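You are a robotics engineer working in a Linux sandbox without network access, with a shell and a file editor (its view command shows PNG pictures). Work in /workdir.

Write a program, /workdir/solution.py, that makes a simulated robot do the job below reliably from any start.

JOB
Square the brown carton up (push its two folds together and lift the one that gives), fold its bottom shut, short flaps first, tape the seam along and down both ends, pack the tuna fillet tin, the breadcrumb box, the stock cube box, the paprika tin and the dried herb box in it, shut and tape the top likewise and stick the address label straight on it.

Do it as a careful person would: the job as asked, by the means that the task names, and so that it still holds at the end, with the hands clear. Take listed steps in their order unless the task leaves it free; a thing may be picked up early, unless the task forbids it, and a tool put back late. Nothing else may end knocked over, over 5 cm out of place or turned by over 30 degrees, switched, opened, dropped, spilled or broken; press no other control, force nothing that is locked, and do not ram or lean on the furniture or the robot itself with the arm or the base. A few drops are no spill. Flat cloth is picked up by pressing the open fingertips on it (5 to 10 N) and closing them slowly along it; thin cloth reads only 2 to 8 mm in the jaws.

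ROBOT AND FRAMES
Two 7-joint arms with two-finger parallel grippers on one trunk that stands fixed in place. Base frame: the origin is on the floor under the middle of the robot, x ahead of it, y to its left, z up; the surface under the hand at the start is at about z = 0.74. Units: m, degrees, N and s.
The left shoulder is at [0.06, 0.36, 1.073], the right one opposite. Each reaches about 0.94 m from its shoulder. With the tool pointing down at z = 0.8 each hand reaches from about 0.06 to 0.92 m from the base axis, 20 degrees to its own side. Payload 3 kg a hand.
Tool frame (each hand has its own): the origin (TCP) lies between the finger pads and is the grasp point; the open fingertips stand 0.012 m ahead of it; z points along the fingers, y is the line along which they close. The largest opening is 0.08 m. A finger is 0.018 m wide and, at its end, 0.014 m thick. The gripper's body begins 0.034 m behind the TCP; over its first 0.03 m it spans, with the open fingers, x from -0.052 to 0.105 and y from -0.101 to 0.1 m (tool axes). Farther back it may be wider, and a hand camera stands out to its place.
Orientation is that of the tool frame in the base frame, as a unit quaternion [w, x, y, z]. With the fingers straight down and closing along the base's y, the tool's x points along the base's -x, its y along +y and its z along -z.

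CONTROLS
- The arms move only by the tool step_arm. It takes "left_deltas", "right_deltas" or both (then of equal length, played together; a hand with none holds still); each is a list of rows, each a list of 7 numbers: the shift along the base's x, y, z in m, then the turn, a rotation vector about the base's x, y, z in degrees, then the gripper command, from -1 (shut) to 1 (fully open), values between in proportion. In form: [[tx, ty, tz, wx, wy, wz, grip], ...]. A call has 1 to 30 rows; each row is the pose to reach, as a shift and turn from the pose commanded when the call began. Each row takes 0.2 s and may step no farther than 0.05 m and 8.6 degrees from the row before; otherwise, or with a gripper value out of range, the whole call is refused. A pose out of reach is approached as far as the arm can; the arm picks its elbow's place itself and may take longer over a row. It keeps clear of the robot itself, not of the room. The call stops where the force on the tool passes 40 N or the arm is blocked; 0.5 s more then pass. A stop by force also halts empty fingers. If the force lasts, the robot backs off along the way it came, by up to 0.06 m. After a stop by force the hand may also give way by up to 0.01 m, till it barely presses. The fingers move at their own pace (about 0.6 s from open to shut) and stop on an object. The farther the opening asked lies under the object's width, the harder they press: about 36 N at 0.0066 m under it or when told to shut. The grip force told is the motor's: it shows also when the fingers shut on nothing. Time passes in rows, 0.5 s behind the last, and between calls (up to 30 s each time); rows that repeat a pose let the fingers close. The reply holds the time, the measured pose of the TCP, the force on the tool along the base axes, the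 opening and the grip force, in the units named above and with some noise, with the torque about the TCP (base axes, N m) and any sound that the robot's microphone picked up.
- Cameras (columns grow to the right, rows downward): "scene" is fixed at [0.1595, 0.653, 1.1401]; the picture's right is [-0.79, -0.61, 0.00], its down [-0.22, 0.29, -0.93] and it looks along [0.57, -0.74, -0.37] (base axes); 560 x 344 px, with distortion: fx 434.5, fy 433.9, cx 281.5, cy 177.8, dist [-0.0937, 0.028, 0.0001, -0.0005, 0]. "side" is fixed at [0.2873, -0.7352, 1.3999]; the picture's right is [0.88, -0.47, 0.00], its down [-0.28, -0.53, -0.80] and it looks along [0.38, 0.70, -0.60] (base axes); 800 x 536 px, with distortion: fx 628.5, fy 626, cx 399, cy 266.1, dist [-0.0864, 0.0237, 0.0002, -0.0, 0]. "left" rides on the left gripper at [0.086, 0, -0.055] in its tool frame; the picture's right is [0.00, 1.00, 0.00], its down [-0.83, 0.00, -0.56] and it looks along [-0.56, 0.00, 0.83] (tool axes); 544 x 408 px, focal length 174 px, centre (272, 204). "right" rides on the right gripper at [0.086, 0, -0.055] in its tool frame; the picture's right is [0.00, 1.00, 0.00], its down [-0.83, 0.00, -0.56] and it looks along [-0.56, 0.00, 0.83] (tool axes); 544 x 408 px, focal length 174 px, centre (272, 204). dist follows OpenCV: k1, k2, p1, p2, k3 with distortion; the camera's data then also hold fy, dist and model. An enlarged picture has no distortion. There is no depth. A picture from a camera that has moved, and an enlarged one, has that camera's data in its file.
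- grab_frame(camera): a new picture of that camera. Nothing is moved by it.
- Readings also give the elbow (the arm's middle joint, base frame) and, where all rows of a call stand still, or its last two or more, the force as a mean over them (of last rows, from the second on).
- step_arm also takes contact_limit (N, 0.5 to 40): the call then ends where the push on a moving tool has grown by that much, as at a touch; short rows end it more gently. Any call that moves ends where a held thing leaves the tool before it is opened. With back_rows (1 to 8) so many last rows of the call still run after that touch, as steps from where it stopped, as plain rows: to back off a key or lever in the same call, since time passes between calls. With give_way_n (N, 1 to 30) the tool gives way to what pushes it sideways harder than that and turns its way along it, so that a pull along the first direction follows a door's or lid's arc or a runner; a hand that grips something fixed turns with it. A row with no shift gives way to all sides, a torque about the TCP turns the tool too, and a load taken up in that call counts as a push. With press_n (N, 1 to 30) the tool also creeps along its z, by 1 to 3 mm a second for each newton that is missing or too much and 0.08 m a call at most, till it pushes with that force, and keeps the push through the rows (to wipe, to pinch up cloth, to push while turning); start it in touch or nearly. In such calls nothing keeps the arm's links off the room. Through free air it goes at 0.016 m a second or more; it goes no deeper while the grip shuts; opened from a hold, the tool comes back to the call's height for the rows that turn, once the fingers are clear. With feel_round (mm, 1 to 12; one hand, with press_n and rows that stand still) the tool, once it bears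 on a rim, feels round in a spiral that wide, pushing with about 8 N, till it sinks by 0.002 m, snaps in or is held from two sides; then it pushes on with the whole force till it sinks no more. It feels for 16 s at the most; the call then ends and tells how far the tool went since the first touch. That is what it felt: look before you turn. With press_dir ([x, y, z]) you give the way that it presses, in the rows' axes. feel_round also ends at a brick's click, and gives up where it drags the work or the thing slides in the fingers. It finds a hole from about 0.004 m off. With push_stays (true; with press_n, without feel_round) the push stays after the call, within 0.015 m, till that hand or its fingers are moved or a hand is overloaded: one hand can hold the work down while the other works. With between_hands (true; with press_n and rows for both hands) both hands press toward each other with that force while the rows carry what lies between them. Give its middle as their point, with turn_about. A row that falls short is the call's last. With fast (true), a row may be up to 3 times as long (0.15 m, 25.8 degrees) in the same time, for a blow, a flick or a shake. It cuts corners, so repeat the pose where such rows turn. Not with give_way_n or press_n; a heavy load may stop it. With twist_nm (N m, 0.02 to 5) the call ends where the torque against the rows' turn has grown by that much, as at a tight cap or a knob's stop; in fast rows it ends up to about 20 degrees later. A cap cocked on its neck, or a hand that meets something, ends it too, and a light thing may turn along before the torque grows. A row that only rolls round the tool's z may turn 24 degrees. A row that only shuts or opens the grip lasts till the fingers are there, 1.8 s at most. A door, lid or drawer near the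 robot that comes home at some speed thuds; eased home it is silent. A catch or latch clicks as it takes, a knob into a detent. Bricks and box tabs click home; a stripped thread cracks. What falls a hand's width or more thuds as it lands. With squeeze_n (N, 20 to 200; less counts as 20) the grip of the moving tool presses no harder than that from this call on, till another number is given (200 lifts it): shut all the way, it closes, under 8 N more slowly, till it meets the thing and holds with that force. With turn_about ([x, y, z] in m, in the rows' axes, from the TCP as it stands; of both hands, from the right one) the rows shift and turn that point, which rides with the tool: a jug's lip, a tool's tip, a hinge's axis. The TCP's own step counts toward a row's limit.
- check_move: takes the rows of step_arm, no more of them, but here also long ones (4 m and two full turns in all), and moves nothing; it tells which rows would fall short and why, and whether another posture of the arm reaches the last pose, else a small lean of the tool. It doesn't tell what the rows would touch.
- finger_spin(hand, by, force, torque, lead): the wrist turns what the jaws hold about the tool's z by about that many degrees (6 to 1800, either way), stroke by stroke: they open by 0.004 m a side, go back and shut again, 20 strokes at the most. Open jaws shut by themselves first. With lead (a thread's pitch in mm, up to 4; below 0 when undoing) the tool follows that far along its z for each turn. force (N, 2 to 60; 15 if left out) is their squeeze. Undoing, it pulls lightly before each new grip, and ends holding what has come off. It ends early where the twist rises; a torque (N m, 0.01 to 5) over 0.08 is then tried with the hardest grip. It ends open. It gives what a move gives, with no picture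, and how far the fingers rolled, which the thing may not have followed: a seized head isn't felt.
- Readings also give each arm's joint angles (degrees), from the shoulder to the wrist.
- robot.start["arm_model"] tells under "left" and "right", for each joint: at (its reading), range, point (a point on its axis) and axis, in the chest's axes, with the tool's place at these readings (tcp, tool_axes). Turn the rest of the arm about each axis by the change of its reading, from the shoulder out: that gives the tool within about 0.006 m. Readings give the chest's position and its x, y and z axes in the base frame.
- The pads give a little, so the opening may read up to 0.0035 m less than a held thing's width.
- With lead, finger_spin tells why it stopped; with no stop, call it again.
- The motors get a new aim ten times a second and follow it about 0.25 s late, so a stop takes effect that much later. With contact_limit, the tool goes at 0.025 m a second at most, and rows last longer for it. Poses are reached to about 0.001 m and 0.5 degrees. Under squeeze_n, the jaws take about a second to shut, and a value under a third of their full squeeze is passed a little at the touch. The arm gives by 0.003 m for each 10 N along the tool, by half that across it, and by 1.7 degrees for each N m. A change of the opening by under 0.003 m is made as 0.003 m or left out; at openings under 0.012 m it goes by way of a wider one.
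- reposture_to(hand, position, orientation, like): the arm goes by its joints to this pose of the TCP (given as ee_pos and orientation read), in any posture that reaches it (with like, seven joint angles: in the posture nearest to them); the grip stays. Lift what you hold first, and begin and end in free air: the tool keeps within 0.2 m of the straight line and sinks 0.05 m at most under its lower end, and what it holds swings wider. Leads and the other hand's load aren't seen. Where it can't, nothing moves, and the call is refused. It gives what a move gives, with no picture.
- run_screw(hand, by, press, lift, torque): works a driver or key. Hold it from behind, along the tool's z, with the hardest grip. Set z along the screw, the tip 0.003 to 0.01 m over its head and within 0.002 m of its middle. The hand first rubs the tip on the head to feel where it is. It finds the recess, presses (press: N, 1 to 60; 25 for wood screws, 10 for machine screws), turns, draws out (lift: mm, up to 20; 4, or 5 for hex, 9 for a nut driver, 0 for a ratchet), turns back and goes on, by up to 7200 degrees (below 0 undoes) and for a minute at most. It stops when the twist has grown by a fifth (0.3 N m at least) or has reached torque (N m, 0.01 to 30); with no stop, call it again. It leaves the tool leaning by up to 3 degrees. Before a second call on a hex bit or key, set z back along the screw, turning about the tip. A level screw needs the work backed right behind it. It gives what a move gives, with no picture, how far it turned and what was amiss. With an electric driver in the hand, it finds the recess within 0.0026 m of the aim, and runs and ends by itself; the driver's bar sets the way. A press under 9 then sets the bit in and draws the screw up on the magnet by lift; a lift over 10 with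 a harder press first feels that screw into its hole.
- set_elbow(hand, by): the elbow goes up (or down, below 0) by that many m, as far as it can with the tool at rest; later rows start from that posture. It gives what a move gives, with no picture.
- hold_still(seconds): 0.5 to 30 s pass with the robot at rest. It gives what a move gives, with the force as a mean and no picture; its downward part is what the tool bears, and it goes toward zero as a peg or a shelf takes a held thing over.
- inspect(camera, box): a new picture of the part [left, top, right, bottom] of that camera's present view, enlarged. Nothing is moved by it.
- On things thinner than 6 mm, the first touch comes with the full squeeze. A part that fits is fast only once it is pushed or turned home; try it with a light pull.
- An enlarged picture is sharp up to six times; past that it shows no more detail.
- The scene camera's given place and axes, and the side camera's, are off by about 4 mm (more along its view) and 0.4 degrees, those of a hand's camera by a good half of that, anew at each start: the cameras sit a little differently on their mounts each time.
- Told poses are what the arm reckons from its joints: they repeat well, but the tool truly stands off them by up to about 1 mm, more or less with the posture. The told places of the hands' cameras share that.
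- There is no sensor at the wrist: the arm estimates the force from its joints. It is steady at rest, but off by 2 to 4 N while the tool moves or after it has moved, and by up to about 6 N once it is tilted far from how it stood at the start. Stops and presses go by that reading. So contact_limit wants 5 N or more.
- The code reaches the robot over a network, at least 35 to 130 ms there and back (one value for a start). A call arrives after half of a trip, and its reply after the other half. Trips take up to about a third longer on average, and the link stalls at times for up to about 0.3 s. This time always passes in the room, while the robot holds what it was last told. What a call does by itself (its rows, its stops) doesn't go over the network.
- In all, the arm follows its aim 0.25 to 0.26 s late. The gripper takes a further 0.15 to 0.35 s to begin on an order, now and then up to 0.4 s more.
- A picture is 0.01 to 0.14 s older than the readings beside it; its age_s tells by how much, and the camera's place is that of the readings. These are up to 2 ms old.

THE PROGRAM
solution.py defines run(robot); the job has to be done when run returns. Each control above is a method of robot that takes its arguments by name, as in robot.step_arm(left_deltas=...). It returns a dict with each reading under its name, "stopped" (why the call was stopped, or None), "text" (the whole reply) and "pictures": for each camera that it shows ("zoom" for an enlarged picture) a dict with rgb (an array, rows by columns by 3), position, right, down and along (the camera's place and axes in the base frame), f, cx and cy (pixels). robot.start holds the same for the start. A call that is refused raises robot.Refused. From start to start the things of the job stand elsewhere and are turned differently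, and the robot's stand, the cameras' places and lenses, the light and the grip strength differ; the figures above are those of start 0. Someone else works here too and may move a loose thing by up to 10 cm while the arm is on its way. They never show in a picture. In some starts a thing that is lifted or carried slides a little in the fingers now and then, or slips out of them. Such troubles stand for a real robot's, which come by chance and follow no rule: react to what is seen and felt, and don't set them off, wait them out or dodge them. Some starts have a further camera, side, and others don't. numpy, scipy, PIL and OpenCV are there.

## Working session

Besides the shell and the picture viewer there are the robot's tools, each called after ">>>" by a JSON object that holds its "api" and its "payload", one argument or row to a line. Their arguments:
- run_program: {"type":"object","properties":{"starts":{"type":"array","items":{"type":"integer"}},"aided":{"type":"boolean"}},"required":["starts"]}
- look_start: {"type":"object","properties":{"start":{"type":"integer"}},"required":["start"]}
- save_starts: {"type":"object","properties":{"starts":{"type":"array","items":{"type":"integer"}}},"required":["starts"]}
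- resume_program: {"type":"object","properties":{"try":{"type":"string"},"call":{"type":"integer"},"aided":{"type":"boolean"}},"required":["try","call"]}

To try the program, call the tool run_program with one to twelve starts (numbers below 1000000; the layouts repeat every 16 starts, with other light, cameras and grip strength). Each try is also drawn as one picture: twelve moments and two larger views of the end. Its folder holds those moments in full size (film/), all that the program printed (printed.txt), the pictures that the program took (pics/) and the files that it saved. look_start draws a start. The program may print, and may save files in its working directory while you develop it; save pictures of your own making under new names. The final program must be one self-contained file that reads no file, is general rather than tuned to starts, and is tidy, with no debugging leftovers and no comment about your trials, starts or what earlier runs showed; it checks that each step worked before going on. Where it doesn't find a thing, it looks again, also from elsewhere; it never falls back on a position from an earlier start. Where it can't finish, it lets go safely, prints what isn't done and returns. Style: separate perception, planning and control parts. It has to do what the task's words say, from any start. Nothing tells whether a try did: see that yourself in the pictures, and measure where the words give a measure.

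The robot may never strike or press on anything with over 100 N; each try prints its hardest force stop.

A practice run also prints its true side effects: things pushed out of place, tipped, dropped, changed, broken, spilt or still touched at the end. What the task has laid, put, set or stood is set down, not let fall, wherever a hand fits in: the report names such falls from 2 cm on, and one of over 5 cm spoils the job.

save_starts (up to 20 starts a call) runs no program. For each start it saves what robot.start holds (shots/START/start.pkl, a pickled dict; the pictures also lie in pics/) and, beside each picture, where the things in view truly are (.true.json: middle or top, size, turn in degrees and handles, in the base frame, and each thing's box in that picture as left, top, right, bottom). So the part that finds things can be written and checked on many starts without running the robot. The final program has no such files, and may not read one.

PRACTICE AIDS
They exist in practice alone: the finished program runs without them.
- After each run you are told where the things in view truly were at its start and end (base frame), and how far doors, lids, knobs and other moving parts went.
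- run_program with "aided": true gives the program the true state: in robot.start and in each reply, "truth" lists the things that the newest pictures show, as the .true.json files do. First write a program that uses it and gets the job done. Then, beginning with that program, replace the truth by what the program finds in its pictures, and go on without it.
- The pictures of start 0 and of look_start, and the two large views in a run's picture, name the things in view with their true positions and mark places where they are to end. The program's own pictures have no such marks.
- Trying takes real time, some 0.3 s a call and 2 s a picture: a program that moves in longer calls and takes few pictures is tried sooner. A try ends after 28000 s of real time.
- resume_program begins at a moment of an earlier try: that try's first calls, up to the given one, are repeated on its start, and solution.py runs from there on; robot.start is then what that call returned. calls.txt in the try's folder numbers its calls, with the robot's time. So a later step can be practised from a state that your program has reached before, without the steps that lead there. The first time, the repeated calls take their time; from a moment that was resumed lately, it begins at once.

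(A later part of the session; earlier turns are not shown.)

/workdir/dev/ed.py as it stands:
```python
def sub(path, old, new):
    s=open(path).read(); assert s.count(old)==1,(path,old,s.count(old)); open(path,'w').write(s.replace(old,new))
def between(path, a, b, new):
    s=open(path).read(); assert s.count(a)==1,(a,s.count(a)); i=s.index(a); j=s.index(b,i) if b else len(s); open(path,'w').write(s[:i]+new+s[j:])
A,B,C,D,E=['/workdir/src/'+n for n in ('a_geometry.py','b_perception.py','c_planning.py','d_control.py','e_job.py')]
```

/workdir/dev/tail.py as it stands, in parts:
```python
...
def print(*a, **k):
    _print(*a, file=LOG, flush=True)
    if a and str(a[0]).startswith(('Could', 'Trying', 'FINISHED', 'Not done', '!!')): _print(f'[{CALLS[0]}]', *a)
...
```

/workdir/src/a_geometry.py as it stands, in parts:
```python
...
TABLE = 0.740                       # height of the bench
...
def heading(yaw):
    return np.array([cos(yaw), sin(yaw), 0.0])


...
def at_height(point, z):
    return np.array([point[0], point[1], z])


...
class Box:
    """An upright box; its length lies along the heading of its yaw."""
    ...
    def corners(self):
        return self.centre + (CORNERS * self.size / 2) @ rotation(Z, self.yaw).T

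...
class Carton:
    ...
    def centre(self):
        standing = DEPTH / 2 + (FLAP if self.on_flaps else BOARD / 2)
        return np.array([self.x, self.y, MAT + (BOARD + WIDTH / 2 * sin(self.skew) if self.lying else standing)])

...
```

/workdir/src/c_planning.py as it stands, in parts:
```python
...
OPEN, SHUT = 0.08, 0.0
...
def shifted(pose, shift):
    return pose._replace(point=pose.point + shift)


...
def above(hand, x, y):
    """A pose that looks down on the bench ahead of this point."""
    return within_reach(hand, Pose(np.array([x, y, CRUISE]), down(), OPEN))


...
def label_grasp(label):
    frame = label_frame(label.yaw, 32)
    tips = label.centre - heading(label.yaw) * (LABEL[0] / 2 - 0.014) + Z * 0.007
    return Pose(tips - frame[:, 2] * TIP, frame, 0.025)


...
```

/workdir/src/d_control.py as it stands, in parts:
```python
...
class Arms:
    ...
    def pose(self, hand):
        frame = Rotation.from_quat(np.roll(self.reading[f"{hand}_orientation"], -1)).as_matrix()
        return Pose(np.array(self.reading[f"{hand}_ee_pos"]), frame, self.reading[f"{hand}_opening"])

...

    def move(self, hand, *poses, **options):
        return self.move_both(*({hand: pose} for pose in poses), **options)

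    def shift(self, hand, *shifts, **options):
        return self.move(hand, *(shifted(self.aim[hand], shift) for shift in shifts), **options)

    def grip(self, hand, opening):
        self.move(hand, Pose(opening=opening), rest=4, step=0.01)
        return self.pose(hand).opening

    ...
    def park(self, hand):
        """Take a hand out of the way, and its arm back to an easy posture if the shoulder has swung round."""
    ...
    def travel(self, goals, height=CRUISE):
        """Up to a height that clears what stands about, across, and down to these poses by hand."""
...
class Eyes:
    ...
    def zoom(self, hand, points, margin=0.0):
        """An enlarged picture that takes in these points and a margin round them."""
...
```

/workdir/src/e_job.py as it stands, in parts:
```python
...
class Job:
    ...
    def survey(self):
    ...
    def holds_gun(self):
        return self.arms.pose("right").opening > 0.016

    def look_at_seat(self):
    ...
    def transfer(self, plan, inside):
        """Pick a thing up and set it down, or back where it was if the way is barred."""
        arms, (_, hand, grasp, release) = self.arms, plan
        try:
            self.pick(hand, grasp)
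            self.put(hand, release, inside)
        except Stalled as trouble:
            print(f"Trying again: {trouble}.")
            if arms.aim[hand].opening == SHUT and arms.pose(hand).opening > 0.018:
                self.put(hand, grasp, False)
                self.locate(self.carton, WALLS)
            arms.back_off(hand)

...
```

```bash
cd /workdir; cat src/b_perception.py
```

```text
# =============================================================================
# Perception
# =============================================================================

WOOD = np.array([0.418, 0.335, 0.247])      # shares of red, green and blue in the bench
# Each colour is a stretch, from pale to deep, in the plane of
# (red less blue, green less their mean), both as shares of the sum.
COLOURS = {
    "blue": ((-0.045, -0.003), (-0.32, -0.012)),
    "yellow": ((0.075, 0.020), (0.38, 0.095)),
    "green": ((0.000, 0.028), (-0.03, 0.220)),
    "red": ((0.045, -0.020), (0.55, -0.200)),
    "purple": ((-0.018, -0.032), (-0.14, -0.200)),
    "brown": ((0.150, 0.001), (0.23, 0.001)),
    "orange": ((0.330, -0.008), (0.55, -0.030)),
    "mat": ((-0.045, 0.055), (-0.075, 0.070)),
    "grey": ((-0.020, 0.000), (0.02, 0.000)),
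}
PACKAGING = dict(zip(GOODS, ("blue", "yellow", "green", "red", "purple")))
FRINGES = {"red": "purple", "yellow": "green", "green": "mat"}      # colour: whose blurred rim mimics it


def morph(mask, operation, size):
    kernel = cv2.getStructuringElement(cv2.MORPH_ELLIPSE, (size, size))
    return cv2.morphologyEx(mask.astype(np.uint8), operation, kernel) > 0


def hulls(mask, least_area):
    contours = cv2.findContours(mask.astype(np.uint8), cv2.RETR_EXTERNAL, cv2.CHAIN_APPROX_SIMPLE)[0]
    return [cv2.convexHull(c)[:, 0].astype(float) for c in contours if cv2.contourArea(c) >= least_area]


def white_balance(picture):
    """Gains that give the bench its true colour and a brightness of one half."""
    rgb = picture["rgb"].astype(np.float32) / 255
    hue, saturation, value = cv2.split(cv2.cvtColor(rgb, cv2.COLOR_RGB2HSV))
    wood = rgb[(hue > 15) & (hue < 50) & (saturation > 0.28) & (saturation < 0.6) & (value > 0.25)]
    if len(wood) < 2000:
        return np.ones(3, np.float32)
    total = wood.sum(axis=1, keepdims=True)
    return (WOOD / np.median(wood / total, axis=0) * 1.5 / np.median(total)).astype(np.float32)


class View:
    """A picture of a hand's camera, with its geometry and its colours."""

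    def __init__(self, picture, gains, mount):
        self.picture = picture
        self.focal = picture["f"]
        self.middle = np.array([picture["cx"], picture["cy"]]) - 0.5
        self.origin, self.axes = self.placed(mount)
        rgb = cv2.GaussianBlur(picture["rgb"].astype(np.float32) / 255 * gains, (0, 0), 0.7)
        red, green, blue = cv2.split(rgb)
        total = red + green + blue + 0.01
        self.shape = total.shape
        self.brightness = total / 3
        warm, leafy = (red - blue) / total, (green - (red + blue) / 2) / total * 2.5
        self.warm, self.leafy, self.deep_red = warm, leafy, (warm > 0.12) & (leafy < -0.17)
        self.greener = 3 * (green - red * WOOD[1] / WOOD[0])        # than wood or cardboard, in light or shade
        self.tone = np.dstack([self.greener, 2 * (blue - red * WOOD[2] / WOOD[0]), self.brightness])
        self.unlike = {}
        for colour, ((x0, y0), (x1, y1)) in COLOURS.items():
            x, y, dx, dy = warm - x0, leafy - y0 * 2.5, x1 - x0, (y1 - y0) * 2.5
            depth = np.clip((x * dx + y * dy) / (dx * dx + dy * dy), 0, 1)
            self.unlike[colour] = np.hypot(x - depth * dx, y - depth * dy)
        self.least_unlike = np.min(list(self.unlike.values()), axis=0)
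        self.white = (self.brightness > 0.55) & (self.unlike["grey"] < 0.07)

    def placed(self, mount):
        """The camera's place and axes, given the shift and turn of its mount."""
        axes = np.array([self.picture[name] for name in ("right", "down", "along")])
        turn = Rotation.from_rotvec(np.radians(mount[3:])).as_matrix()
        return np.array(self.picture["position"]) + mount[:3] @ axes, turn @ axes

    def pixels(self, points, mount=None):
        origin, axes = (self.origin, self.axes) if mount is None else self.placed(mount)
        local = (points - origin) @ axes.T
        return self.middle + self.focal * local[..., :2] / np.maximum(local[..., 2:], 1e-2)

    def on_plane(self, pixels, z):
        rays = (np.asarray(pixels, float) - self.middle) / self.focal @ self.axes[:2] + self.axes[2]
        return self.origin + rays * (z - self.origin[2]) / np.minimum(rays[..., 2:], -1e-3)

    def scale(self, points):
        """Pixels per metre at these points."""
        return self.focal / np.maximum((points - self.origin) @ self.axes[2], 1e-2)

    def shows(self, pixels, margin=0):
        return np.all((pixels >= margin) & (pixels <= np.array(self.shape[::-1]) - 1 - margin), axis=-1)

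    def sample(self, image, pixels):
        places = pixels.reshape(len(pixels), -1, 2).astype(np.float32)
        values = cv2.remap(image.astype(np.float32), places, None, cv2.INTER_LINEAR)
        return values.reshape(pixels.shape[:-1] + image.shape[2:])

    def mask(self, colour):
        return (self.unlike[colour] <= self.least_unlike) & (self.brightness > 0.1)

    def share(self, colour, points):
        """How much of each of these points shows this colour."""
        return self.sample(self.mask(colour), self.pixels(points))

    def outlines(self, colour, least_area):
        """The convex outlines of the patches of one colour."""
        mask = self.mask(colour)
        if colour in FRINGES:
            mask &= ~morph(morph(self.mask(FRINGES[colour]), cv2.MORPH_OPEN, 5), cv2.MORPH_DILATE, 7)
        mask |= self.white & morph(morph(mask, cv2.MORPH_OPEN, 3), cv2.MORPH_DILATE, 9)       # print and gloss
        core = morph(morph(mask, cv2.MORPH_CLOSE, 3), cv2.MORPH_OPEN, 5)
        rim = self.unlike[colour] < np.minimum(self.unlike["brown"], self.unlike["mat"])
        return hulls(morph(core, cv2.MORPH_CLOSE, 9) | (morph(core, cv2.MORPH_DILATE, 5) & rim), least_area)

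    def inside(self, outline):
        return cv2.fillConvexPoly(np.zeros(self.shape, np.uint8), outline.astype(np.int32), 1) > 0

    def covered(self, box):
        """The part of the picture that a box takes up."""
        return self.inside(cv2.convexHull(self.pixels(box.corners()).astype(np.float32))[:, 0])

    def edges_near(self, ends, reach, image):
        """For short strokes in the picture: their normals, the offset of the best edge and its strength."""
        tangents = ends[:, 1] - ends[:, 0]
        tangents /= np.linalg.norm(tangents, axis=1, keepdims=True) + 1e-9
        normals = tangents[:, ::-1] * [1, -1]
        offsets = np.arange(-reach - 1.5, reach + 1.6, 0.5)
        places = ends[:, :1] + normals[:, None] * offsets[:, None]
        profile = np.mean([self.sample(image, places + tangents[:, None] * slide) for slide in (-3, -1, 1, 3)], axis=0)
        steps = np.linalg.norm((profile[:, 6:] - profile[:, :-6]).reshape(len(ends), len(offsets) - 6, -1), axis=2)
        best = np.argmax(steps * (1 - 0.4 * (offsets[3:-3] / reach) ** 2), axis=1)
        return normals, offsets[3:-3][best], steps.max(axis=1) * self.shows(places[:, [0, -1]], 3).all(axis=1)


def fit_box(view, outline, size, height_spread=0.0, shaded=0.0):
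    """The box of this size that fits an outline, which may lack this share of its sides; and the misfit in metres."""
    angles = np.arange(0, 360, 10)
    directions = np.array([cos(angles), sin(angles)])
    extent = (outline @ directions).max(axis=0)

    def box_of(values):
        return Box(at_height(values, TABLE + size[2] / 2 + height_spread * abs(values[3])), values[2], size)

    def misfit(values):
        corners = box_of(values).corners()
        reach = view.pixels(corners) @ directions
        whole, top = reach.max(axis=0), reach[1::2].max(axis=0)
        excess = whole - extent - shaded * np.clip(whole - extent, 0, whole - top)
        return np.r_[excess / view.scale(corners[1]) * 1000, values[3]]

    rough = view.on_plane(outline.mean(axis=0), TABLE + size[2] / 2)
    best = min((least_squares(misfit, (*rough[:2], yaw, 0.1), loss="soft_l1", x_scale=(0.01, 0.01, 10, 1), max_nfev=25)
                for yaw in (0, 60, 120)), key=lambda result: result.cost)
    return box_of(best.x), np.sqrt(np.mean(best.fun ** 2)) / 1000


def fit_edges(views, images, strokes_of, start, spread, reaches, least_step, seen_at=None):
    """Pull a model onto the edges in pictures; gives its parameters and the share of strokes that found an edge.

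    strokes_of(parameters) gives for each view the pixels of both ends of short strokes along the model's edges,
    seen_at(parameters) those of them that should show, and spread how far each parameter may be off.
    """
    start, spread = np.array(start, float), np.array(spread, float)
    parameters, support = start, 0.0
    for reach in reaches:
        matches, expected = [], 0
        seen = seen_at(parameters) if seen_at else [True] * len(views)
        for view, image, ends, wanted in zip(views, images, strokes_of(parameters), seen):
            chosen = np.flatnonzero(wanted & view.shows(ends[:, 0], reach + 5))
            normals, offsets, steps = view.edges_near(ends[chosen] if len(chosen) else ends[:1], reach, image)
            found = np.flatnonzero(steps[:len(chosen)] > least_step)
            targets = ends[chosen[found], 0] + normals[found] * offsets[found, None]
            matches.append((chosen[found], normals[found], targets))
            expected += len(chosen)

        def misfits(values):
            return np.concatenate([np.sum((ends[chosen, 0] - targets) * normals, axis=1)
                                   for ends, (chosen, normals, targets) in zip(strokes_of(values), matches)])

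        weights = 0.4 / np.sqrt(1 + (misfits(parameters) / (0.4 * reach)) ** 2)
        scaled = least_squares(lambda v: np.r_[misfits(start + v * spread) * weights, v],
                               (parameters - start) / spread, loss="soft_l1", f_scale=0.5, max_nfev=4).x
        parameters = start + scaled * spread
        support = np.sum(np.abs(misfits(parameters)) < 2) / max(expected, 1)
    return parameters, support


def rectangle_strokes(centre, yaw, size, count=24):
    corners = centre + (np.array([[-1, -1, 0], [1, -1, 0], [1, 1, 0], [-1, 1, 0]]) * [*size, 0] / 2) @ rotation(Z, yaw).T
    sides = np.roll(corners, -1, axis=0) - corners
    shares = np.linspace(0.05, 0.95, count)[:, None] + [0, 0.01]
    return (corners[:, None, None] + sides[:, None, None] * shares[..., None]).reshape(-1, 2, 3)


Gun = namedtuple("Gun", "hub yaw")
Seat = namedtuple("Seat", "sag sink slide")     # how far the gun has turned, and slid along the fingers and its handle


def find_mat(view):
    """The middle of the cutting mat, roughly."""
    cell = 0.005
    points = grid(np.arange(0.3, 1.1, cell), np.arange(-0.9, 0.5, cell), MAT)
    cover = cv2.boxFilter(view.share("mat", points), -1, tuple(round(side / cell) for side in MAT_SIZE[::-1]),
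                          borderType=cv2.BORDER_CONSTANT)
    return points[cover >= 0.99 * cover.max()].mean(axis=0) if cover.max() > 0.12 else None


def find_card(view, mat):
    """The instruction card behind the mat, by its pale margin."""
    def rim(inset):
        half = CARD_WIDTH / 2 - inset
        return np.array([[0, y * half, inset] for y in np.linspace(-1, 1, 25)]
                        + [[0, y * half, z] for y in (-1, 1) for z in np.linspace(0.02, 0.1, 6)])

    pale = view.mask("grey") & (view.brightness > 0.45)
    feet = grid(mat[0] + np.arange(0.17, 0.34, 0.004), mat[1] + np.arange(-0.1, 0.1, 0.008), TABLE).reshape(-1, 1, 3)
    found = []
    for yaw in range(-14, 15, 2):
        inner, outer = (view.sample(pale, view.pixels(feet + rim(inset) @ Card(None, yaw).axes.T)).mean(axis=1)
                        for inset in (0.008, -0.008))
        found.append((np.max(inner - outer), Card(feet[np.argmax(inner - outer), 0], yaw)))
    contrast, card = max(found, key=lambda item: item[0])
    return card if contrast > 0.3 else None


def calibrate_mounts(views, hands, mat):
    """How each hand's camera sits on its mount, from how the views disagree about the mat; and the mat's middle."""
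    def mounts_of(values):
        return dict(zip(HANDS, values[5:].reshape(2, 6)))

    def strokes_of(values):
        strokes = rectangle_strokes(at_height(values, MAT - 0.001), values[2], values[3:5], 40)
        return [view.pixels(strokes, mounts_of(values)[hand]) for view, hand in zip(views, hands)]

    values, _ = fit_edges(views, [np.clip(view.greener, 0, 0.6) for view in views], strokes_of,
                          np.r_[mat[:2], 0, MAT_SIZE, np.zeros(12)],
                          [0.03, 0.03, 2, 0.0015, 0.0015] + [0.002, 0.002, 0.003, 0.2, 0.2, 0.2] * 2,
                          (14, 10, 6, 4, 3, 2, 2), 0.15)
    return mounts_of(values), at_height(values, MAT)


def find_good(view, name, thorough=False):
    """The packet of this name on the bench; a thorough search also finds it on its side or on top of something."""
    length, width, height = GOODS[name]
    found = []
    for outline in view.outlines(PACKAGING[name], 60):
        middle = view.on_plane(outline.mean(axis=0), TABLE + height / 2)
        area = cv2.contourArea(outline.astype(np.float32)) / view.scale(middle) ** 2
        inside = view.inside(outline)
        coloured = view.mask(PACKAGING[name])[inside]
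        if not (0.4 < area / (length * width) < 5 and middle[0] < BACK_EDGE and view.shows(outline, 2).all()
                and coloured.mean() > 0.25 and np.mean(coloured | view.white[inside]) > 0.6
                and np.median(view.brightness[inside]) > 0.22):
            continue
        surround = view.covered(Box(middle, 0, (0.14, 0.14, height))) & ~inside
        if middle[0] > CARD_ROW and view.mask("grey")[surround].mean() > 0.35:      # a drawing on a card
            continue
        found.append(fit_box(view, outline, GOODS[name], shaded=0.3))
        if thorough and found[-1][1] > 0.002:
            found.append(fit_box(view, outline, GOODS[name], shaded=0.7))
        if thorough and found[-1][1] > 0.002:
            for size in ((length, width, height), (length, height, width), (width, height, length)):
                box, misfit = fit_box(view, outline, size, 0.03, 0.7)
                found.append((box, 1.5 * misfit + 0.001))
    box, misfit = min(found, key=lambda item: item[1], default=(None, 1))
    return box if misfit < 0.0045 else None


def find_gun(view):
    """The tape gun on the bench, by the red hub of its roll and its red handle."""
    cell = 0.004
    points = grid(np.arange(0.45, 1.0, cell), np.arange(-1.0, 0.3, cell), GUN_TOP)
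    radii = np.hypot(*np.mgrid[-12:13, -12:13]) * cell
    disc, ring = radii < HUB - cell, (radii > HUB + cell) & (radii < ROLL - cell)
    likeness = cv2.filter2D(view.sample(view.deep_red, view.pixels(points)), -1, disc / disc.sum() - ring / ring.sum())
    if likeness.max() < 0.8:
        return None
    angles = np.arange(0, 360, 10)[:, None] + [0, 1]
    rim = np.stack([cos(angles), sin(angles), 0 * angles], axis=-1) * HUB
    values, _ = fit_edges([view], [view.greener], lambda v: [view.pixels(at_height(v, GUN_TOP) + rim)],
                          points[likeness > 0.97 * likeness.max()].mean(axis=0)[:2], (0.01, 0.01), (8, 4, 3), 0.08)
    hub = at_height(values, GUN_TOP)
    handle = grid(np.linspace(-0.055, 0.035, 19), np.linspace(-0.014, 0.014, 15), 0) + HANDLE_FROM_HUB
    yaws = np.arange(-135, 135, 0.5)
    cover = view.sample(view.deep_red, view.pixels(np.array([hub + handle @ rotation(Z, yaw).T for yaw in yaws]))).mean(axis=(1, 2))
    if cover.max() < 0.4:
        return None
    return Gun(hub, np.average(yaws, weights=np.maximum(cover - 0.6 * cover.max(), 0)))


def find_seat(view, tool):
    """How the gun sits in the hand that took this picture, by the edges and ends of its handle."""
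    red = cv2.GaussianBlur(morph(view.deep_red, cv2.MORPH_CLOSE, 15).astype(np.float32), (0, 0), 1)
    edges = np.array([[[x + step, side * 0.0105, -0.008] for step in (0, 0.001)]
                      for side in (-1, 1) for x in np.linspace(0.02, 0.088, 30)])
    stations = np.arange(-0.055, 0.09, 0.0005)

    def pixels_of(points, values):
        held = points @ (rotation(Y, values[0]) @ rotation(Z, values[3])).T + [0, values[2], values[1]]
        return view.pixels(tool.point + held @ tool.frame.T)

    def along_handle(image, values):
        return view.sample(image, pixels_of(grid(stations, np.linspace(-0.004, 0.004, 7), -0.0105), values)).mean(axis=1)

    shown = stations[along_handle(red, np.zeros(4)) > 0.5]
    if len(shown) < 20:
        return None
    if shown.max() < 0.08:
        return Seat(0, 0, HANDLE_ENDS[1] - shown.max())
    values, support = fit_edges([view], [red], lambda v: [pixels_of(edges, v)], np.zeros(4), (8, 0.01, 0.003, 4),
                                (40, 25, 12, 6, 3), 0.4)
    leafy = along_handle(view.leafy, values)[stations < 0.01]
    front = stations[5 + np.argmax(leafy[:-10] - leafy[10:])]
    return Seat(*values[:2], max(HANDLE_ENDS[0] - front, 0)) if support > 0.6 else None


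def find_label(view, z):
    """The address label, lying level at this height; its yaw points away from the robot."""
    def strokes_of(values):
        return [view.pixels(rectangle_strokes(at_height(values, z), values[2], LABEL))]

    for outline in hulls(morph(morph(view.white, cv2.MORPH_CLOSE, 7), cv2.MORPH_OPEN, 15), 400):
        corners = cv2.boxPoints(cv2.minAreaRect(view.on_plane(outline, z)[:, :2].astype(np.float32) * 1000)) / 1000
        short, long = sorted(np.diff(corners[:3], axis=0), key=np.linalg.norm)
        if abs(np.linalg.norm(long) - LABEL[0]) < 0.02 and abs(np.linalg.norm(short) - LABEL[1]) < 0.02:
            values, support = fit_edges([view], [view.tone], strokes_of, [*corners.mean(axis=0), yaw_of(long)],
                                        (0.01, 0.01, 10), (8, 4, 3), 0.06)
            label = Box(at_height(values, z), wrap(values[2], 180), (*LABEL, 0.001))
            rims = [view.pixels(rectangle_strokes(label.centre, label.yaw, np.add(LABEL, grown))) for grown in (-0.008, 0.016)]
            within, beyond = (view.sample(view.white, rim).mean() for rim in rims)
            if support > 0.6 and within > 0.7 and beyond < 0.2 and view.shows(rims[1]).all():
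                return label
    return None


class Clutter:
    """Whatever else stands on the bench. Its height is not seen, so wide things count as tall."""
    CELL = 0.004

    def __init__(self, mat):
        self.points = grid(np.arange(0.52, 0.98, self.CELL), mat[1] + np.arange(0.05, 0.75, self.CELL), TABLE)
        self.taken = np.zeros(self.points.shape[:2], bool)
        self.gap = np.ones(self.taken.shape)

    def update(self, view, known):
        """Take in the part of the bench that this view shows, leaving out the known boxes."""
        patterned = cv2.morphologyEx(view.brightness, cv2.MORPH_GRADIENT, np.ones((3, 3))) > 0.12 * view.brightness
        other = morph((view.unlike["brown"] > 0.07) | (view.brightness < 0.24) | patterned, cv2.MORPH_OPEN, 3)
        for box in known:
            other &= ~view.covered(replace(box, size=tuple(np.add(box.size, 0.016))))
        other = morph(other, cv2.MORPH_CLOSE, 9)
        levels = [view.pixels(self.points + Z * height) for height in (0.01, 0.025)]
        taken = np.all([view.sample(other, pixels) > 0.5 for pixels in levels], axis=0)
        self.taken = morph(np.where(view.shows(levels[0]) & view.shows(levels[1]), taken, self.taken), cv2.MORPH_OPEN, 5)
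        inward, outward = (cv2.distanceTransform(mask.astype(np.uint8), cv2.DIST_L2, 3) for mask in (self.taken, ~self.taken))
        self.gap = (np.minimum(outward, 100) - inward) * self.CELL

    def distance(self, points):
        cells = np.clip(np.round((points - self.points[0, 0])[..., :2] / self.CELL), 0, np.subtract(self.gap.shape, 1))
        gap = self.gap[cells[..., 0].astype(int), cells[..., 1].astype(int)]
        return np.maximum(gap, points[..., 2] - TABLE - np.maximum(0.056, -gap))


def panel_strokes():
    """Short strokes along the edges of a panel, in its own half-edges, and the two faces that meet at each."""
    strokes, faces = [], []
    for axis, count in ((0, 14), (1, 7)):
        for side, face, place in product((-1, 1), (-1, 1), np.linspace(-0.88, 0.88, count)):
            direction, first, second = np.eye(3)[axis], np.eye(3)[1 - axis] * side, Z * face
            strokes.append([first + second + direction * (place + step) for step in (0, 0.02)])
            faces.append([first, second])
    return np.array(strokes), np.array(faces)


PANEL_STROKES, PANEL_FACES = panel_strokes()


def carton_strokes(carton):
    panels = carton.panels()
    return (panels[:, None, None, 0] + np.einsum("sek,pkd->psed", PANEL_STROKES, panels[:, 1:])).reshape(-1, 2, 3)


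def carton_outline(carton, eye):
    """Which of the carton's strokes stand out against something well behind them, seen from this point."""
    panels, points = carton.panels(), carton_strokes(carton)[:, 0]
    normals = np.einsum("sek,pkd->psed", PANEL_FACES, panels[:, 1:]).reshape(-1, 2, 3)
    normals /= np.linalg.norm(normals, axis=2, keepdims=True)
    rays = (points - eye) / np.linalg.norm(points - eye, axis=1, keepdims=True)
    facing = np.einsum("sed,sd->se", normals, rays)
    outward = normals.sum(axis=1) - rays * facing.sum(axis=1, keepdims=True)
    probes = points + 0.004 * outward / (np.linalg.norm(outward, axis=1, keepdims=True) + 1e-9) + 0.012 * rays
    inverses = np.linalg.inv(panels[:, 1:])
    starts = np.einsum("pd,pdk->pk", eye - panels[:, 0], inverses)[:, None]
    spans = np.einsum("sd,pdk->psk", probes - eye, inverses) + 1e-12
    low, high = (-np.sign(spans) - starts) / spans, (np.sign(spans) - starts) / spans
    blocked = low.max(axis=2) < np.minimum(high.min(axis=2), 1)
    return (facing[:, 0] * facing[:, 1] < 0) & ~blocked.any(axis=0)


def place_carton(views, guess, mat, yaw_range):
    """Where a carton of this shape best covers the brown on the mat and none of the green."""
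    shrink, weights = 4, []
    for view in views:
        weight = view.covered(mat_box(mat)) * ((view.mask("brown") | view.mask("orange")) * 1.0 - view.mask("mat"))
        weights.append(cv2.resize(weight, None, fx=1 / shrink, fy=1 / shrink, interpolation=cv2.INTER_AREA))
    panels = guess.panels()
    quads = panels[:, None, 0] + np.array([[-1, -1], [1, -1], [1, 1], [-1, 1]]) @ panels[:, 1:3] - guess.centre

    def cover(move):
        moved = guess.centre + at_height(move, 0) + quads @ rotation(Z, move[2]).T
        total = 0.0
        for view, weight in zip(views, weights):
            canvas = np.zeros(weight.shape, np.uint8)
            for quad in ((view.pixels(moved) + 0.5) / shrink - 0.5) * 16:
                cv2.fillConvexPoly(canvas, quad.astype(np.int32), 1, shift=4)
            total += np.sum(weight * canvas) / weight.size
        return total - 0.02 * np.hypot(*move[:2])

    def climb(move):
        for steps in np.outer((8, 4, 2, 1), (0.002, 0.002, 1)):
            for _ in range(6):
                better = max([move, *(move + np.diag(steps)), *(move - np.diag(steps))], key=cover)
                if better is move:
                    break
                move = better
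        return move

    shifts = np.linspace(-0.1, 0.1, 7)
    moves = sorted(np.array(list(product(shifts, shifts, np.arange(-yaw_range, yaw_range + 1, 15)))), key=cover)
    move = max(map(climb, [np.zeros(3), *moves[-3:]]), key=cover)
    return replace(guess, x=guess.x + move[0], y=guess.y + move[1], yaw=guess.yaw + move[2])


def fit_carton(views, guess, skew_spread, fold_spread):
    """The carton that fits the edges in the pictures, from a close guess; and the share of its outline found."""
    def carton_of(values):
        return replace(guess, x=values[0], y=values[1], yaw=values[2], skew=values[3], flaps=tuple(values[4:]))

    def strokes_of(values):
        strokes = carton_strokes(carton_of(values))
        return [view.pixels(strokes) for view in views]

    values, support = fit_edges(views, [view.tone for view in views], strokes_of,
                                [guess.x, guess.y, guess.yaw, guess.skew, *guess.flaps],
                                [0.01, 0.01, 4, skew_spread, *[fold_spread] * 4], (12, 8, 5, 3), 0.05,
                                lambda values: [carton_outline(carton_of(values), view.origin) for view in views])
    return carton_of(values), support


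def outline_score(views, carton):
    """How many strokes of the carton's outline lie on an edge, less those that do not."""
    strokes, score = carton_strokes(carton), 0.0
    for view in views:
        ends = view.pixels(strokes[carton_outline(carton, view.origin)])
        ends = ends[view.shows(ends[:, 0], 10)]
        if len(ends):
            score += np.sum(np.minimum(view.edges_near(ends, 4, view.tone)[2] / 0.08, 1) - 0.6)
    return score


def find_carton(views, guess, mat, unsure=(), skew_spread=3):
    """The carton, anywhere on the mat and with the unsure flaps at any fold; and the share of its outline found."""
    fit = partial(fit_carton, views, skew_spread=skew_spread, fold_spread=15 if unsure else 1)
    carton, support = max(map(fit, (guess, place_carton(views, guess, mat, 45))), key=lambda found: found[1])
    for name in unsure:
        carton = max((carton.with_folds(**{name: fold}) for fold in range(-96, 91, 6)), key=partial(outline_score, views))
    return fit(carton) if unsure else (carton, support)


def across_strip(view, image, stations, across):
    """What an image shows at these stations of the tape's lane, and on the card to either side."""
    return (view.sample(image, view.pixels(stations[:, None] + np.outer(offsets, across))).mean(axis=1)
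            for offsets in ((-0.012, 0.012), (0.036, 0.044), (-0.036, -0.044)))


def seam_is_taped(views, carton):
    stations, taped = carton.lid + np.outer(np.linspace(-0.1, 0.1, 21), carton.along), []
    for view in views:
        lane, *sides = across_strip(view, view.tone, stations, carton.across)
        taped.append(np.min([np.linalg.norm(lane - side, axis=1) for side in sides], axis=0) > 0.15)
    return np.any(taped, axis=0).mean() > 0.9


def end_is_taped(view, carton, name):
    middle, outward, _, _ = carton.wall(name)
    lane, *sides = across_strip(view, view.warm, middle + outward * BOARD / 2 + np.outer((0.032, 0.015), Z), carton.slant)
    return np.all(lane - np.max(sides, axis=0) > 0.06)


def lies_in(view, carton, name):
    """Whether the packet of this name shows inside the open carton."""
    cell = 0.004
    floor = grid(np.arange(-0.105, 0.105, cell), np.arange(-0.07, 0.07, cell), 0) @ rotation(Z, carton.yaw).T
    shown = morph(view.share(PACKAGING[name], carton.centre + floor) > 0.5, cv2.MORPH_OPEN, 3)
    return shown.sum() * cell ** 2 > 0.15 * GOODS[name][0] * GOODS[name][1]
```

```bash
cd /workdir; cat build.py; cat dev/tail.py; ls dev; sed -n 128,172p src/c_planning.py
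```

```text
"""python build.py            -> final solution.py
   python build.py 'args'     -> with the dev tail, calling dev_run(robot, args)"""
import glob,sys
s=''.join(open(f).read() for f in sorted(glob.glob('/workdir/src/*.py')))
if len(sys.argv)>1: s+=open('/workdir/dev/tail.py').read()+f'\ndef run(robot): dev_run(robot, {sys.argv[1]})\n'
if len(sys.argv)>2: s+='\ndef experiment(job):\n    arms=job.arms\n'+''.join('    '+l for l in open(sys.argv[2]))
compile(s,'solution.py','exec'); open('/workdir/solution.py','w').write(s); print(len(s.splitlines()),'lines')

# ------------------------------ dev tail ------------------------------
import pickle, time as _time
np.set_printoptions(precision=3, suppress=True, linewidth=200)
DATA = []; TRUTH = {}; CALLS = [0]
_print = print; LOG = open('log.txt', 'w')
def print(*a, **k):
    _print(*a, file=LOG, flush=True)
    if a and str(a[0]).startswith(('Could', 'Trying', 'FINISHED', 'Not done', '!!')): _print(f'[{CALLS[0]}]', *a)
class Spy:
    def __init__(s, r): s.r = r; s.start = r.start; s.Refused = r.Refused
    def __getattr__(s, n):
        def f(**k):
            CALLS[0] += 1
            out = getattr(s.r, n)(**k)
            if n in ('inspect', 'grab_frame'):
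                TRUTH.clear(); TRUTH.update({t['name']: t for t in out.get('truth', [])})
                s.pic = next(iter(out['pictures'].values()))
            elif n in ('step_arm', 'reposture_to', 'set_elbow'):
                import traceback
                who = [f.name for f in traceback.extract_stack() if hasattr(Job, f.name)]
                H = [h for h in HANDS if h + '_deltas' in k or k.get('hand') == h]
                o = ' '.join(f"{h[0].upper()} p{np.array(out[h+'_ee_pos'])} F{np.round(out[h+'_wrist_force']).astype(int)} o{out[h+'_opening']*1000:.0f} g{out[h+'_grasp_force']:.0f} q{','.join(str(round(q)) for q in out[h+'_joint angles'])}" for h in H)
                ex = [l[:150] for l in out['text'].splitlines() if l.startswith('heard') or 'out of reach' in l or 'itself' in l]
                print(f"  [{CALLS[0]}] {who[-1] if who else ''} {o}", *ex, (out['stopped'] or '')[:90])
            return out
        return f
def true_carton(T, guess):
    F = {k.split()[2] + ' ' + k.split()[3]: t for k, t in T.items() if k.startswith('brown carton') and k.endswith('flap')}
    if 'brown carton' not in T: return None
    C = T['brown carton']; f = np.array(C['centre'])
    sk = T['brown carton right wall']['now'] if 'brown carton right wall' in T else (180 - T['brown carton back wall']['now'] if 'brown carton back wall' in T else None)
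    if sk is None: return None
    u = heading(C['yaw'])
    if C['tilt'] < 30:
        m = f + u * WIDTH / 2 * cos(sk)
        return Carton(m[0], m[1], C['yaw'], sk, lying=True)
    on_flaps = f[2] > 0.83; end = 'bottom' if on_flaps else 'top'
    piv = {k.split()[0]: np.array(t['pivot']) for k, t in F.items()}
    for k, t in F.items():
        if k.endswith(end): piv[k.split()[0]] = np.array(t['pivot'])
    piv['front'] = f
    if 'brown carton back wall' in T: piv['back'] = np.array(T['brown carton back wall']['centre'])
    m = (piv['front'] + piv['back']) / 2 if 'back' in piv else (piv['left'] + piv['right']) / 2
    yaw = wrap(C['yaw'], 180)
    s = (piv['front'] - m) * [1, 1, 0]; s = unit(s) * np.sign(s[1])
    sk = sk if (heading(yaw) @ s > 0) == (sk < 90) else 180 - sk
    folds = list(guess.flaps)
    for k, t in F.items():
        if k.endswith(end):
            d = np.array(t['pivot']) - m
            name = ('left' if d[1] > 0 else 'right') if k.split()[0] in ('front', 'back') else ('far' if d[0] > 0 else 'near')
            folds[WALLS.index(name)] = t['now']
    return Carton(m[0], m[1], yaw, sk, on_flaps=on_flaps, flaps=tuple(folds))
SUPPORT = [0]; _fit = fit_carton
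def fit_carton(*a, **k):
    r = _fit(*a, **k); SUPPORT[0] = r[1]; return r
_fc = find_carton
def find_carton(*a, **k):
    r = _fc(*a, **k); SUPPORT[0] = r[1]; return r
def noisy(f):
    def g(*a, **k):
        r = f(*a, **k); print(f'   {f.__name__} [{CALLS[0]}]', np.array(r) if isinstance(r, Seat) else r); return r
    return g
find_seat, seam_is_taped, end_is_taped, lies_in, find_gun = map(noisy, (find_seat, seam_is_taped, end_is_taped, lies_in, find_gun))
def show(c):
    return 'None' if c is None else f"({c.x:.4f},{c.y:.4f}) yaw {c.yaw:.1f} skew {c.skew:.1f} flaps {np.round(c.flaps).astype(int)}"
def injector(job, drops):
    '''drops: list of (method name, nth play in it, share of its rows): the held thing is let fall there.'''
    import traceback; orig = job.arms.play; counts = {}
    def play(rows, options):
        who = [f.name for f in traceback.extract_stack() if hasattr(Job, f.name)][-1]
        counts[who] = counts.get(who, 0) + 1
        for name, n, share in drops:
            if name == who and n == counts[who]:
                orig(rows[:max(1, round(share * len(rows)))], options); hand = next(iter(rows[0])); a = job.arms.aim[hand]
                print(f'!! drop in {who} {n} at', a.point)
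                orig([{hand: a._replace(opening=min(job.arms.pose(hand).opening + 0.014, 0.08))}] * 6, {})
                if 'label' in who: orig([{hand: job.arms.aim[hand]._replace(point=a.point - a.frame[:, 2] * k * 0.01)} for k in (1, 2, 3, 3, 3)], {})
                orig([{hand: job.arms.aim[hand]._replace(opening=0.0)}] * 4, {})
                raise Stalled('the held thing left the tool')
        return orig(rows, options)
    job.arms.play = play
def dev_run(robot, first=0, last=99, oracle=False, save=True, setup=None, drops=None):
    spy = Spy(robot); job = Job(spy); pics = []
    for name in ('wide', 'zoom'):
        def wrapit(orig):
            def f(hand, *a):
                v = orig(hand, *a); import traceback
                who = [f.name for f in traceback.extract_stack() if hasattr(Job, f.name)]
                pics.append(dict(TRUTH))
                if save: DATA.append(dict(call=CALLS[0], who=who, hand=hand, picture=v.picture, truth=dict(TRUTH), mount=job.eyes.mounts[hand], gains=job.eyes.gains[hand], pose=tuple(job.arms.pose(hand)), mat=job.mat))
                return v
            return f
        setattr(job.eyes, name, wrapit(getattr(job.eyes, name)))
    def spy_locate(orig):
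        def f(*a, **k):
            pics.clear(); n = len(DATA); guess = a[0] if a else Carton(0, 0, 0)
            try: c = orig(*a, **k)
            except Stalled as e:
                if not oracle: raise
                print('   locate stalled', e); c = None
            T = {}
            for t in pics: T.update(t)
            t = true_carton(T, guess) if T else None
            if T and t is None or (T and not t.lying and sum(k.endswith('flap') for k in T) < 4 and oracle):
                spy.grab_frame(camera='scene'); T.update(TRUTH); t = true_carton(T, guess)
            print(f'   LOCATE [{CALLS[0]}] seen', show(c), f's{SUPPORT[0]:.2f} | true', show(t))
            for d in DATA[n:]: d['guess'] = guess.__dict__; d['true'] = t and t.__dict__; d['group'] = n
            if oracle and t: job.carton = c = t
            return c
        return f
    job.locate = spy_locate(job.locate); job.locate_flat = spy_locate(job.locate_flat)
    if setup: setup(job)
    if drops:
        key = next(t for t in robot.start['truth'] if t['name'] == 'brown carton')['centre']
        chosen = min(drops, key=lambda k: np.hypot(k[0] - key[0], k[1] - key[1])); chosen = drops[chosen]
        last = chosen[0]; injector(job, chosen[1:])
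    t0 = _time.time()
    try:
        if 'experiment' in globals(): experiment(job)
        steps = job.steps()
        for i, (title, step) in list(enumerate(steps))[first:last + 1]:
            print(f'== {i} {title} [{CALLS[0]}] t={job.arms.reading["t"]} real {_time.time()-t0:.0f}')
            pickle.dump(dict(mat=job.mat, mounts=job.eyes.mounts, gains=job.eyes.gains, carton=job.carton and job.carton.__dict__, gun=job.gun and tuple(job.gun), goods=list(job.goods)), open(f'state{i}.pkl', 'wb'))
            if not job.attempt(title, step): break
        else:
            if first < 99: job.let_go(); print('FINISHED', CALLS[0])
    finally:
        if save: pickle.dump(DATA, open('data.pkl', 'wb'))
        print('\n'.join(['.' * 150] * 0))
def resumed(path, park=False):
    def setup(job):
        S = pickle.load(open(path, 'rb')); job.mat = S['mat']; job.eyes.mounts = S['mounts']; job.eyes.gains = S['gains']
        job.carton = S['carton'] and Carton(**S['carton']); job.gun = Gun(*S['gun'])
        for h in HANDS:
            if job.arms.reading[h + '_grasp_force'] > 3: job.arms.aim[h] = job.arms.aim[h]._replace(opening=0.0)
        job.goods = dict.fromkeys(S['goods']); job.clutter = Clutter(job.mat)
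        if park:
            for h in HANDS: job.arms.park(h)
    return setup
__pycache__
colstat.py
data.py
e.py
e1.py
ed.py
ends.py
kin.py
layouts.py
lib.py
moved.py
ortho.py
pr.sh
reach1.py
reach2.py
src.py
steps.py
t_a.py
t_cal.py
t_cal2.py
t_cal3.py
t_card.py
t_clut.py
t_clut2.py
t_col.py
t_draw.py
t_end.py
t_far.py
t_far2.py
t_flat.py
t_fold.py
t_g2.py
t_g3.py
t_goods.py
t_gun.py
t_hand.py
t_hand2.py
t_in.py
t_loc.py
t_mat.py
t_nudge.py
t_p12.py
t_pack.py
t_pinch.py
t_plan.py
t_q7.py
t_roll.py
t_sq.py
t_sw.py
t_tape.py
t_why.py
tail.py
        self.flat, self.along = flat, flat.along
        self.left_fold = at_height(flat.centre, MAT) - flat.along * FLAT_HALF
        right_fold = self.left_fold + flat.along * 2 * FLAT_HALF
        self.pivot = right_fold + Z * 0.0088 - self.rising(FLAT_SKEW) * WIDTH   # the groove is 8.8 mm up
        for self.slide in np.arange(0.125, 0.03, -0.005):
            self.reach = min(spare_reach("left", self.left(angle, 0.004)) for angle in range(24, 85, 6))
            if self.reach > 0.004:
                break

    def rising(self, angle):
        return self.along * cos(angle) + Z * sin(angle)

    def slid(self, angle):
        """The left hand pushes the carton on as it rises, to get room for leaning its camera down."""
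        return self.along * self.slide * np.clip((cos(20) - cos(angle)) / (cos(20) - cos(84)), 0, 1)

    def left(self, angle, push):
        tilt = np.interp(angle, (50, 84), (7, 26))
        height = np.interp(angle, (16, 24), (0.0025, 0.0045)) + 2 * FINGER * sin(tilt)
        point = self.left_fold + self.slid(angle) + self.along * push + Z * height
        return tip_at(point, leaning(-self.along, tilt), -1, 0.04)

    def right(self, angle, push, press=0.0):
        frame = tool_frame(-Z * cos(20) - self.along * sin(20), -self.along)
        point = self.pivot + self.slid(angle) + self.rising(angle) * (WIDTH - press) - self.along * push
        return tip_at(point, frame, 1, 0.04)

    def both(self, angle, push, press=0.0):
        return {"left": self.left(angle, push), "right": self.right(angle, push, press)}

    def result(self, skew):
        centre = self.left_fold + self.slid(84) + self.along * (LENGTH + WIDTH * cos(skew)) / 2
        return replace(self.flat, x=centre[0], y=centre[1], skew=skew)


def squaring_merit(flat, mat, obstacles):
    """How much room and reach the hands have for squaring a flat carton that lies here."""
    path = Squaring(flat)
    poses = [*path.both(FLAT_SKEW, -0.013).values(), *(path.left(angle, 0) for angle in (66, 72, 84))]
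    sheet = Box(flat.centre + Z * 0.006, flat.yaw, (2 * FLAT_HALF, DEPTH + 2 * FLAP, 0))
    points = np.concatenate([solid_points(sheet, 15), *map(hand_points, poses)])
    return min(clearance(points, obstacles), 0.012) + 3 * min(path.reach, 0.004) + 0.02 * path.slide \
        - 0.03 * abs(flat.x - mat[0] + 0.055) - 0.02 * abs(flat.y - mat[1])
```

```bash
cd /workdir; cat > /tmp/e.py <<'EOF'
exec(open('/workdir/dev/ed.py').read())
sub(D,'''    def move(self, hand, *poses, **options):''','''    def holds(self, hand, width):
        """Whether the fingers press on something of at least this width."""
        return self.reading[f"{hand}_grasp_force"] > 8 and self.pose(hand).opening > width

    def move(self, hand, *poses, **options):''')
sub(E,'''        return self.arms.pose("right").opening > 0.016
''','''        return self.arms.holds("right", 0.016)
''')
sub(E,'''            if arms.aim[hand].opening == SHUT and arms.pose(hand).opening > 0.018:''','''            if arms.holds(hand, 0.018):''')
EOF
python /tmp/e.py
grep -h "take_gun\|lay_tape\|roll\|put_gun\|skim" runs/08*/log.txt | grep -oE "o2[0-9] g[0-9]+" | awk '{print $2}' | sort | uniq -c | sort -k2 | head -40
cat > /tmp/x_label.py <<'EOF'
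job.survey()
grasp, ahead = label_grasp(job.label), heading(job.label.yaw)
arms.park("right")
arms.travel({"left": shifted(grasp, Z * 0.06 - ahead * 0.08)})
arms.move("left", shifted(grasp, -ahead * 0.04))
arms.move("left", grasp, step=0.008, rest=1)
arms.grip("left", SHUT)
arms.shift("left", Z * 0.01 - ahead * 0.02, Z * 0.04 - ahead * 0.05, Z * 0.1 - ahead * 0.1, step=0.006)
job.arms.robot.grab_frame(camera="scene")
arms.grip("left", 0.014)
job.arms.robot.grab_frame(camera="scene")
arms.shift("left", -ahead * 0.03)
job.arms.robot.grab_frame(camera="scene")
arms.travel({"left": above("left", 0.6, job.label.centre[1])})
job.eyes.zoom("left", Box(at_height(job.label.centre - ahead * 0.1, TABLE), 0, (0.3, 0.3, 0.05)).corners())
print("!! label", TRUTH.get("address label"))
EOF
python build.py 'first=99' /tmp/x_label.py
```

```text
      7 g19
    164 g20
    111 g21
    429 g22
     24 g23
    260 g24
     14 g25
    262 g26
    112 g27
    280 g28
    222 g29
    235 g30
    196 g31
    124 g32
      5 g33
     18 g35
    314 g36
     18 g37
    208 g38
     98 g39
    238 g40
    189 g41
    191 g42
    274 g43
     43 g44
    141 g45
     14 g46
2176 lines
```

>>> {"api": "run_program", "payload": {
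  "starts": [0,12],
  "aided": true
}}

```text
start 0: the program ran to its end; ended at 45 s after 23 calls; force stops 0; side effects: rk label is still touched; picture: runs/087_start0/film.png
truly, at the start (base frame, m): brown carton middle [0.739, -0.123, 0.744], turned -105.0 degrees; tuna fillet tin middle [0.571, 0.208, 0.753], turned 135.0 degrees; brown carton inside top [0.701, -0.113, 0.82], turned -105.0 degrees; breadcrumb box middle [0.733, 0.211, 0.756], turned 93.0 degrees; stock cube box middle [0.557, 0.097, 0.752], turned -92.0 degrees; paprika tin middle [0.637, 0.083, 0.755], turned -93.0 degrees; dried herb box middle [0.75, 0.07, 0.753], turned -89.0 degrees; address label middle [0.843, 0.168, 0.815], turned -107.0 degrees; brown carton back bottom flap middle [0.621, -0.247, 0.753], turned to 0.0 degrees (shut 90.0, open 0.0); brown carton right bottom flap middle [0.616, -0.282, 0.746], turned to -0.0 degrees (shut 90.0, open 0.0); brown carton front bottom flap middle [0.658, -0.102, 0.744], turned to 0.0 degrees (shut 90.0, open 0.0); slim hot pepper tuna can middle [0.605, 0.363, 0.768], turned -65.0 degrees; brown carton left bottom flap middle [0.671, -0.069, 0.75], turned to 0.0 degrees (shut 90.0, open 0.0); brown carton back wall middle [0.702, -0.268, 0.753], turned to 178.0 degrees (shut 90.0, open 0.0); brown carton right wall middle [0.693, -0.302, 0.746], turned to 2.0 degrees (shut 90.0, open 0.0); slim sweet corn tuna can middle [0.605, 0.445, 0.768], turned -125.0 degrees
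truly, at the end (base frame, m): brown carton middle [0.739, -0.123, 0.744], turned -105.0 degrees; tuna fillet tin middle [0.571, 0.208, 0.753], turned 135.0 degrees; brown carton inside top [0.701, -0.113, 0.82], turned -105.0 degrees; breadcrumb box middle [0.751, 0.207, 0.756], turned 92.0 degrees; stock cube box middle [0.557, 0.097, 0.752], turned -92.0 degrees; paprika tin middle [0.637, 0.083, 0.755], turned -93.0 degrees; dried herb box middle [0.75, 0.07, 0.753], turned -89.0 degrees; address label middle [0.595, 0.129, 0.992], turned 8.0 degrees; slim hot pepper tuna can middle [0.605, 0.363, 0.768], turned -65.0 degrees; red plug middle [0.576, -0.675, 0.746], turned -90.0 degrees; red tape gun middle [0.737, -0.535, 0.769], turned 0.0 degrees; video lamp middle [0.815, -0.735, 0.842], turned -90.0 degrees; slim sweet corn tuna can middle [0.688, 0.363, 0.768], turned -65.0 degrees; red lead middle [0.678, -0.745, 0.743]; slim sweet pepper tuna can middle [0.771, 0.363, 0.768], turned -125.0 degrees; label feeder middle [0.868, 0.16, 0.777], turned -107.0 degrees
truly, parts that move: brown carton back bottom flap turns from 90 (shut) to 0 (open) degrees: 0 at the start, 0 to 0 on the way, 0 at the end; brown carton right bottom flap turns from 90 (shut) to 0 (open) degrees: -0 at the start, -0 to -0 on the way, -0 at the end; brown carton front bottom flap turns from 90 (shut) to 0 (open) degrees: 0 at the start, 0 to 0 on the way, 0 at the end; brown carton left bottom flap turns from 90 (shut) to 0 (open) degrees: 0 at the start, 0 to 0 on the way, 0 at the end; brown carton back wall turns from 90 (shut) to 0 (open) degrees: 178 at the start, 178 to 178 on the way, 178 at the end; brown carton right wall turns from 90 (shut) to 0 (open) degrees: 2 at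 the start, 2 to 2 on the way, 2 at the end; brown carton right top flap turns from 90 (shut) to 0 (open) degrees: -0 at the start, -0 to -0 on the way, -0 at the end; brown carton back top flap turns from 90 (shut) to 0 (open) degrees: 0 at the start, 0 to 0 on the way, 0 at the end
[23] !! label {'name': 'address label', 'centre': [0.595, 0.129, 0.992], 'size': [0.076, 0.114, 0.0], 'yaw': 8.0, 'tilt': 89, 'foot_top_z': [0.932, 1.052]}

start 12: the program ran to its end; ended at 43 s after 23 calls; force stops 0; side effects: none; picture: runs/087_start12/film.png
truly, at the start (base frame, m): brown carton middle [0.678, -0.299, 0.744], turned -106.0 degrees; tuna fillet tin middle [0.596, 0.073, 0.753], turned -79.0 degrees; brown carton inside top [0.64, -0.288, 0.82], turned -106.0 degrees; breadcrumb box middle [0.712, 0.04, 0.756], turned 124.0 degrees; stock cube box middle [0.845, 0.116, 0.752], turned 122.0 degrees; paprika tin middle [0.572, -0.064, 0.755], turned 25.0 degrees; dried herb box middle [0.734, -0.083, 0.753], turned -177.0 degrees; address label middle [0.817, -0.008, 0.815], turned -91.0 degrees; brown carton back bottom flap middle [0.555, -0.419, 0.753], turned to 0.0 degrees (shut 90.0, open 0.0); brown carton right bottom flap middle [0.549, -0.454, 0.746], turned to -0.0 degrees (shut 90.0, open 0.0); brown carton back wall middle [0.636, -0.443, 0.753], turned to 178.0 degrees (shut 90.0, open 0.0); brown carton front bottom flap middle [0.598, -0.276, 0.744], turned to 0.0 degrees (shut 90.0, open 0.0); brown carton left bottom flap middle [0.611, -0.243, 0.75], turned to 0.0 degrees (shut 90.0, open 0.0); brown carton back top flap middle [0.716, -0.467, 0.753], turned to 0.0 degrees (shut 90.0, open 0.0); brown carton left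 wall middle [0.688, -0.266, 0.75], turned to 2.0 degrees (shut 90.0, open 0.0); brown carton front top flap middle [0.758, -0.323, 0.744], turned to 0.0 degrees (shut 90.0, open 0.0)
truly, at the end (base frame, m): brown carton middle [0.678, -0.299, 0.744], turned -106.0 degrees; tuna fillet tin middle [0.596, 0.073, 0.753], turned -79.0 degrees; brown carton inside top [0.64, -0.288, 0.82], turned -106.0 degrees; breadcrumb box middle [0.712, 0.04, 0.756], turned 124.0 degrees; stock cube box middle [0.845, 0.116, 0.752], turned 122.0 degrees; paprika tin middle [0.572, -0.064, 0.755], turned 25.0 degrees; dried herb box middle [0.734, -0.083, 0.753], turned -177.0 degrees; address label middle [0.591, -0.049, 0.99], turned 17.0 degrees; red tape gun middle [0.757, -0.666, 0.769], turned 17.0 degrees; slim hot pepper tuna can middle [0.605, 0.213, 0.768], turned -65.0 degrees; label feeder middle [0.842, -0.008, 0.777], turned -91.0 degrees; brown carton back top flap middle [0.716, -0.467, 0.753], turned to 0.0 degrees (shut 90.0, open 0.0); slim sweet corn tuna can middle [0.688, 0.213, 0.768], turned -65.0 degrees; brown carton back wall middle [0.636, -0.443, 0.753], turned to 178.0 degrees (shut 90.0, open 0.0); brown carton left bottom flap middle [0.611, -0.243, 0.75], turned to 0.0 degrees (shut 90.0, open 0.0); brown carton right bottom flap middle [0.549, -0.454, 0.746], turned to -0.0 degrees (shut 90.0, open 0.0)
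truly, parts that move: brown carton back bottom flap turns from 90 (shut) to 0 (open) degrees: 0 at the start, 0 to 0 on the way, 0 at the end; brown carton right bottom flap turns from 90 (shut) to 0 (open) degrees: -0 at the start, -0 to -0 on the way, -0 at the end; brown carton back wall turns from 90 (shut) to 0 (open) degrees: 178 at the start, 178 to 178 on the way, 178 at the end; brown carton front bottom flap turns from 90 (shut) to 0 (open) degrees: 0 at the start, 0 to 0 on the way, 0 at the end; brown carton left bottom flap turns from 90 (shut) to 0 (open) degrees: 0 at the start, 0 to 0 on the way, 0 at the end; brown carton back top flap turns from 90 (shut) to 0 (open) degrees: 0 at the start, 0 to 0 on the way, 0 at the end; brown carton left wall turns from 90 (shut) to 0 (open) degrees: 2 at the start, 2 to 2 on the way, 2 at the end; brown carton front top flap turns from 90 (shut) to 0 (open) degrees: 0 at the start, 0 to 0 on the way, 0 at the end
[23] !! label {'name': 'address label', 'centre': [0.591, -0.049, 0.99], 'size': [0.076, 0.114, 0.0], 'yaw': 16.0, 'tilt': 90, 'foot_top_z': [0.928, 1.053]}
```

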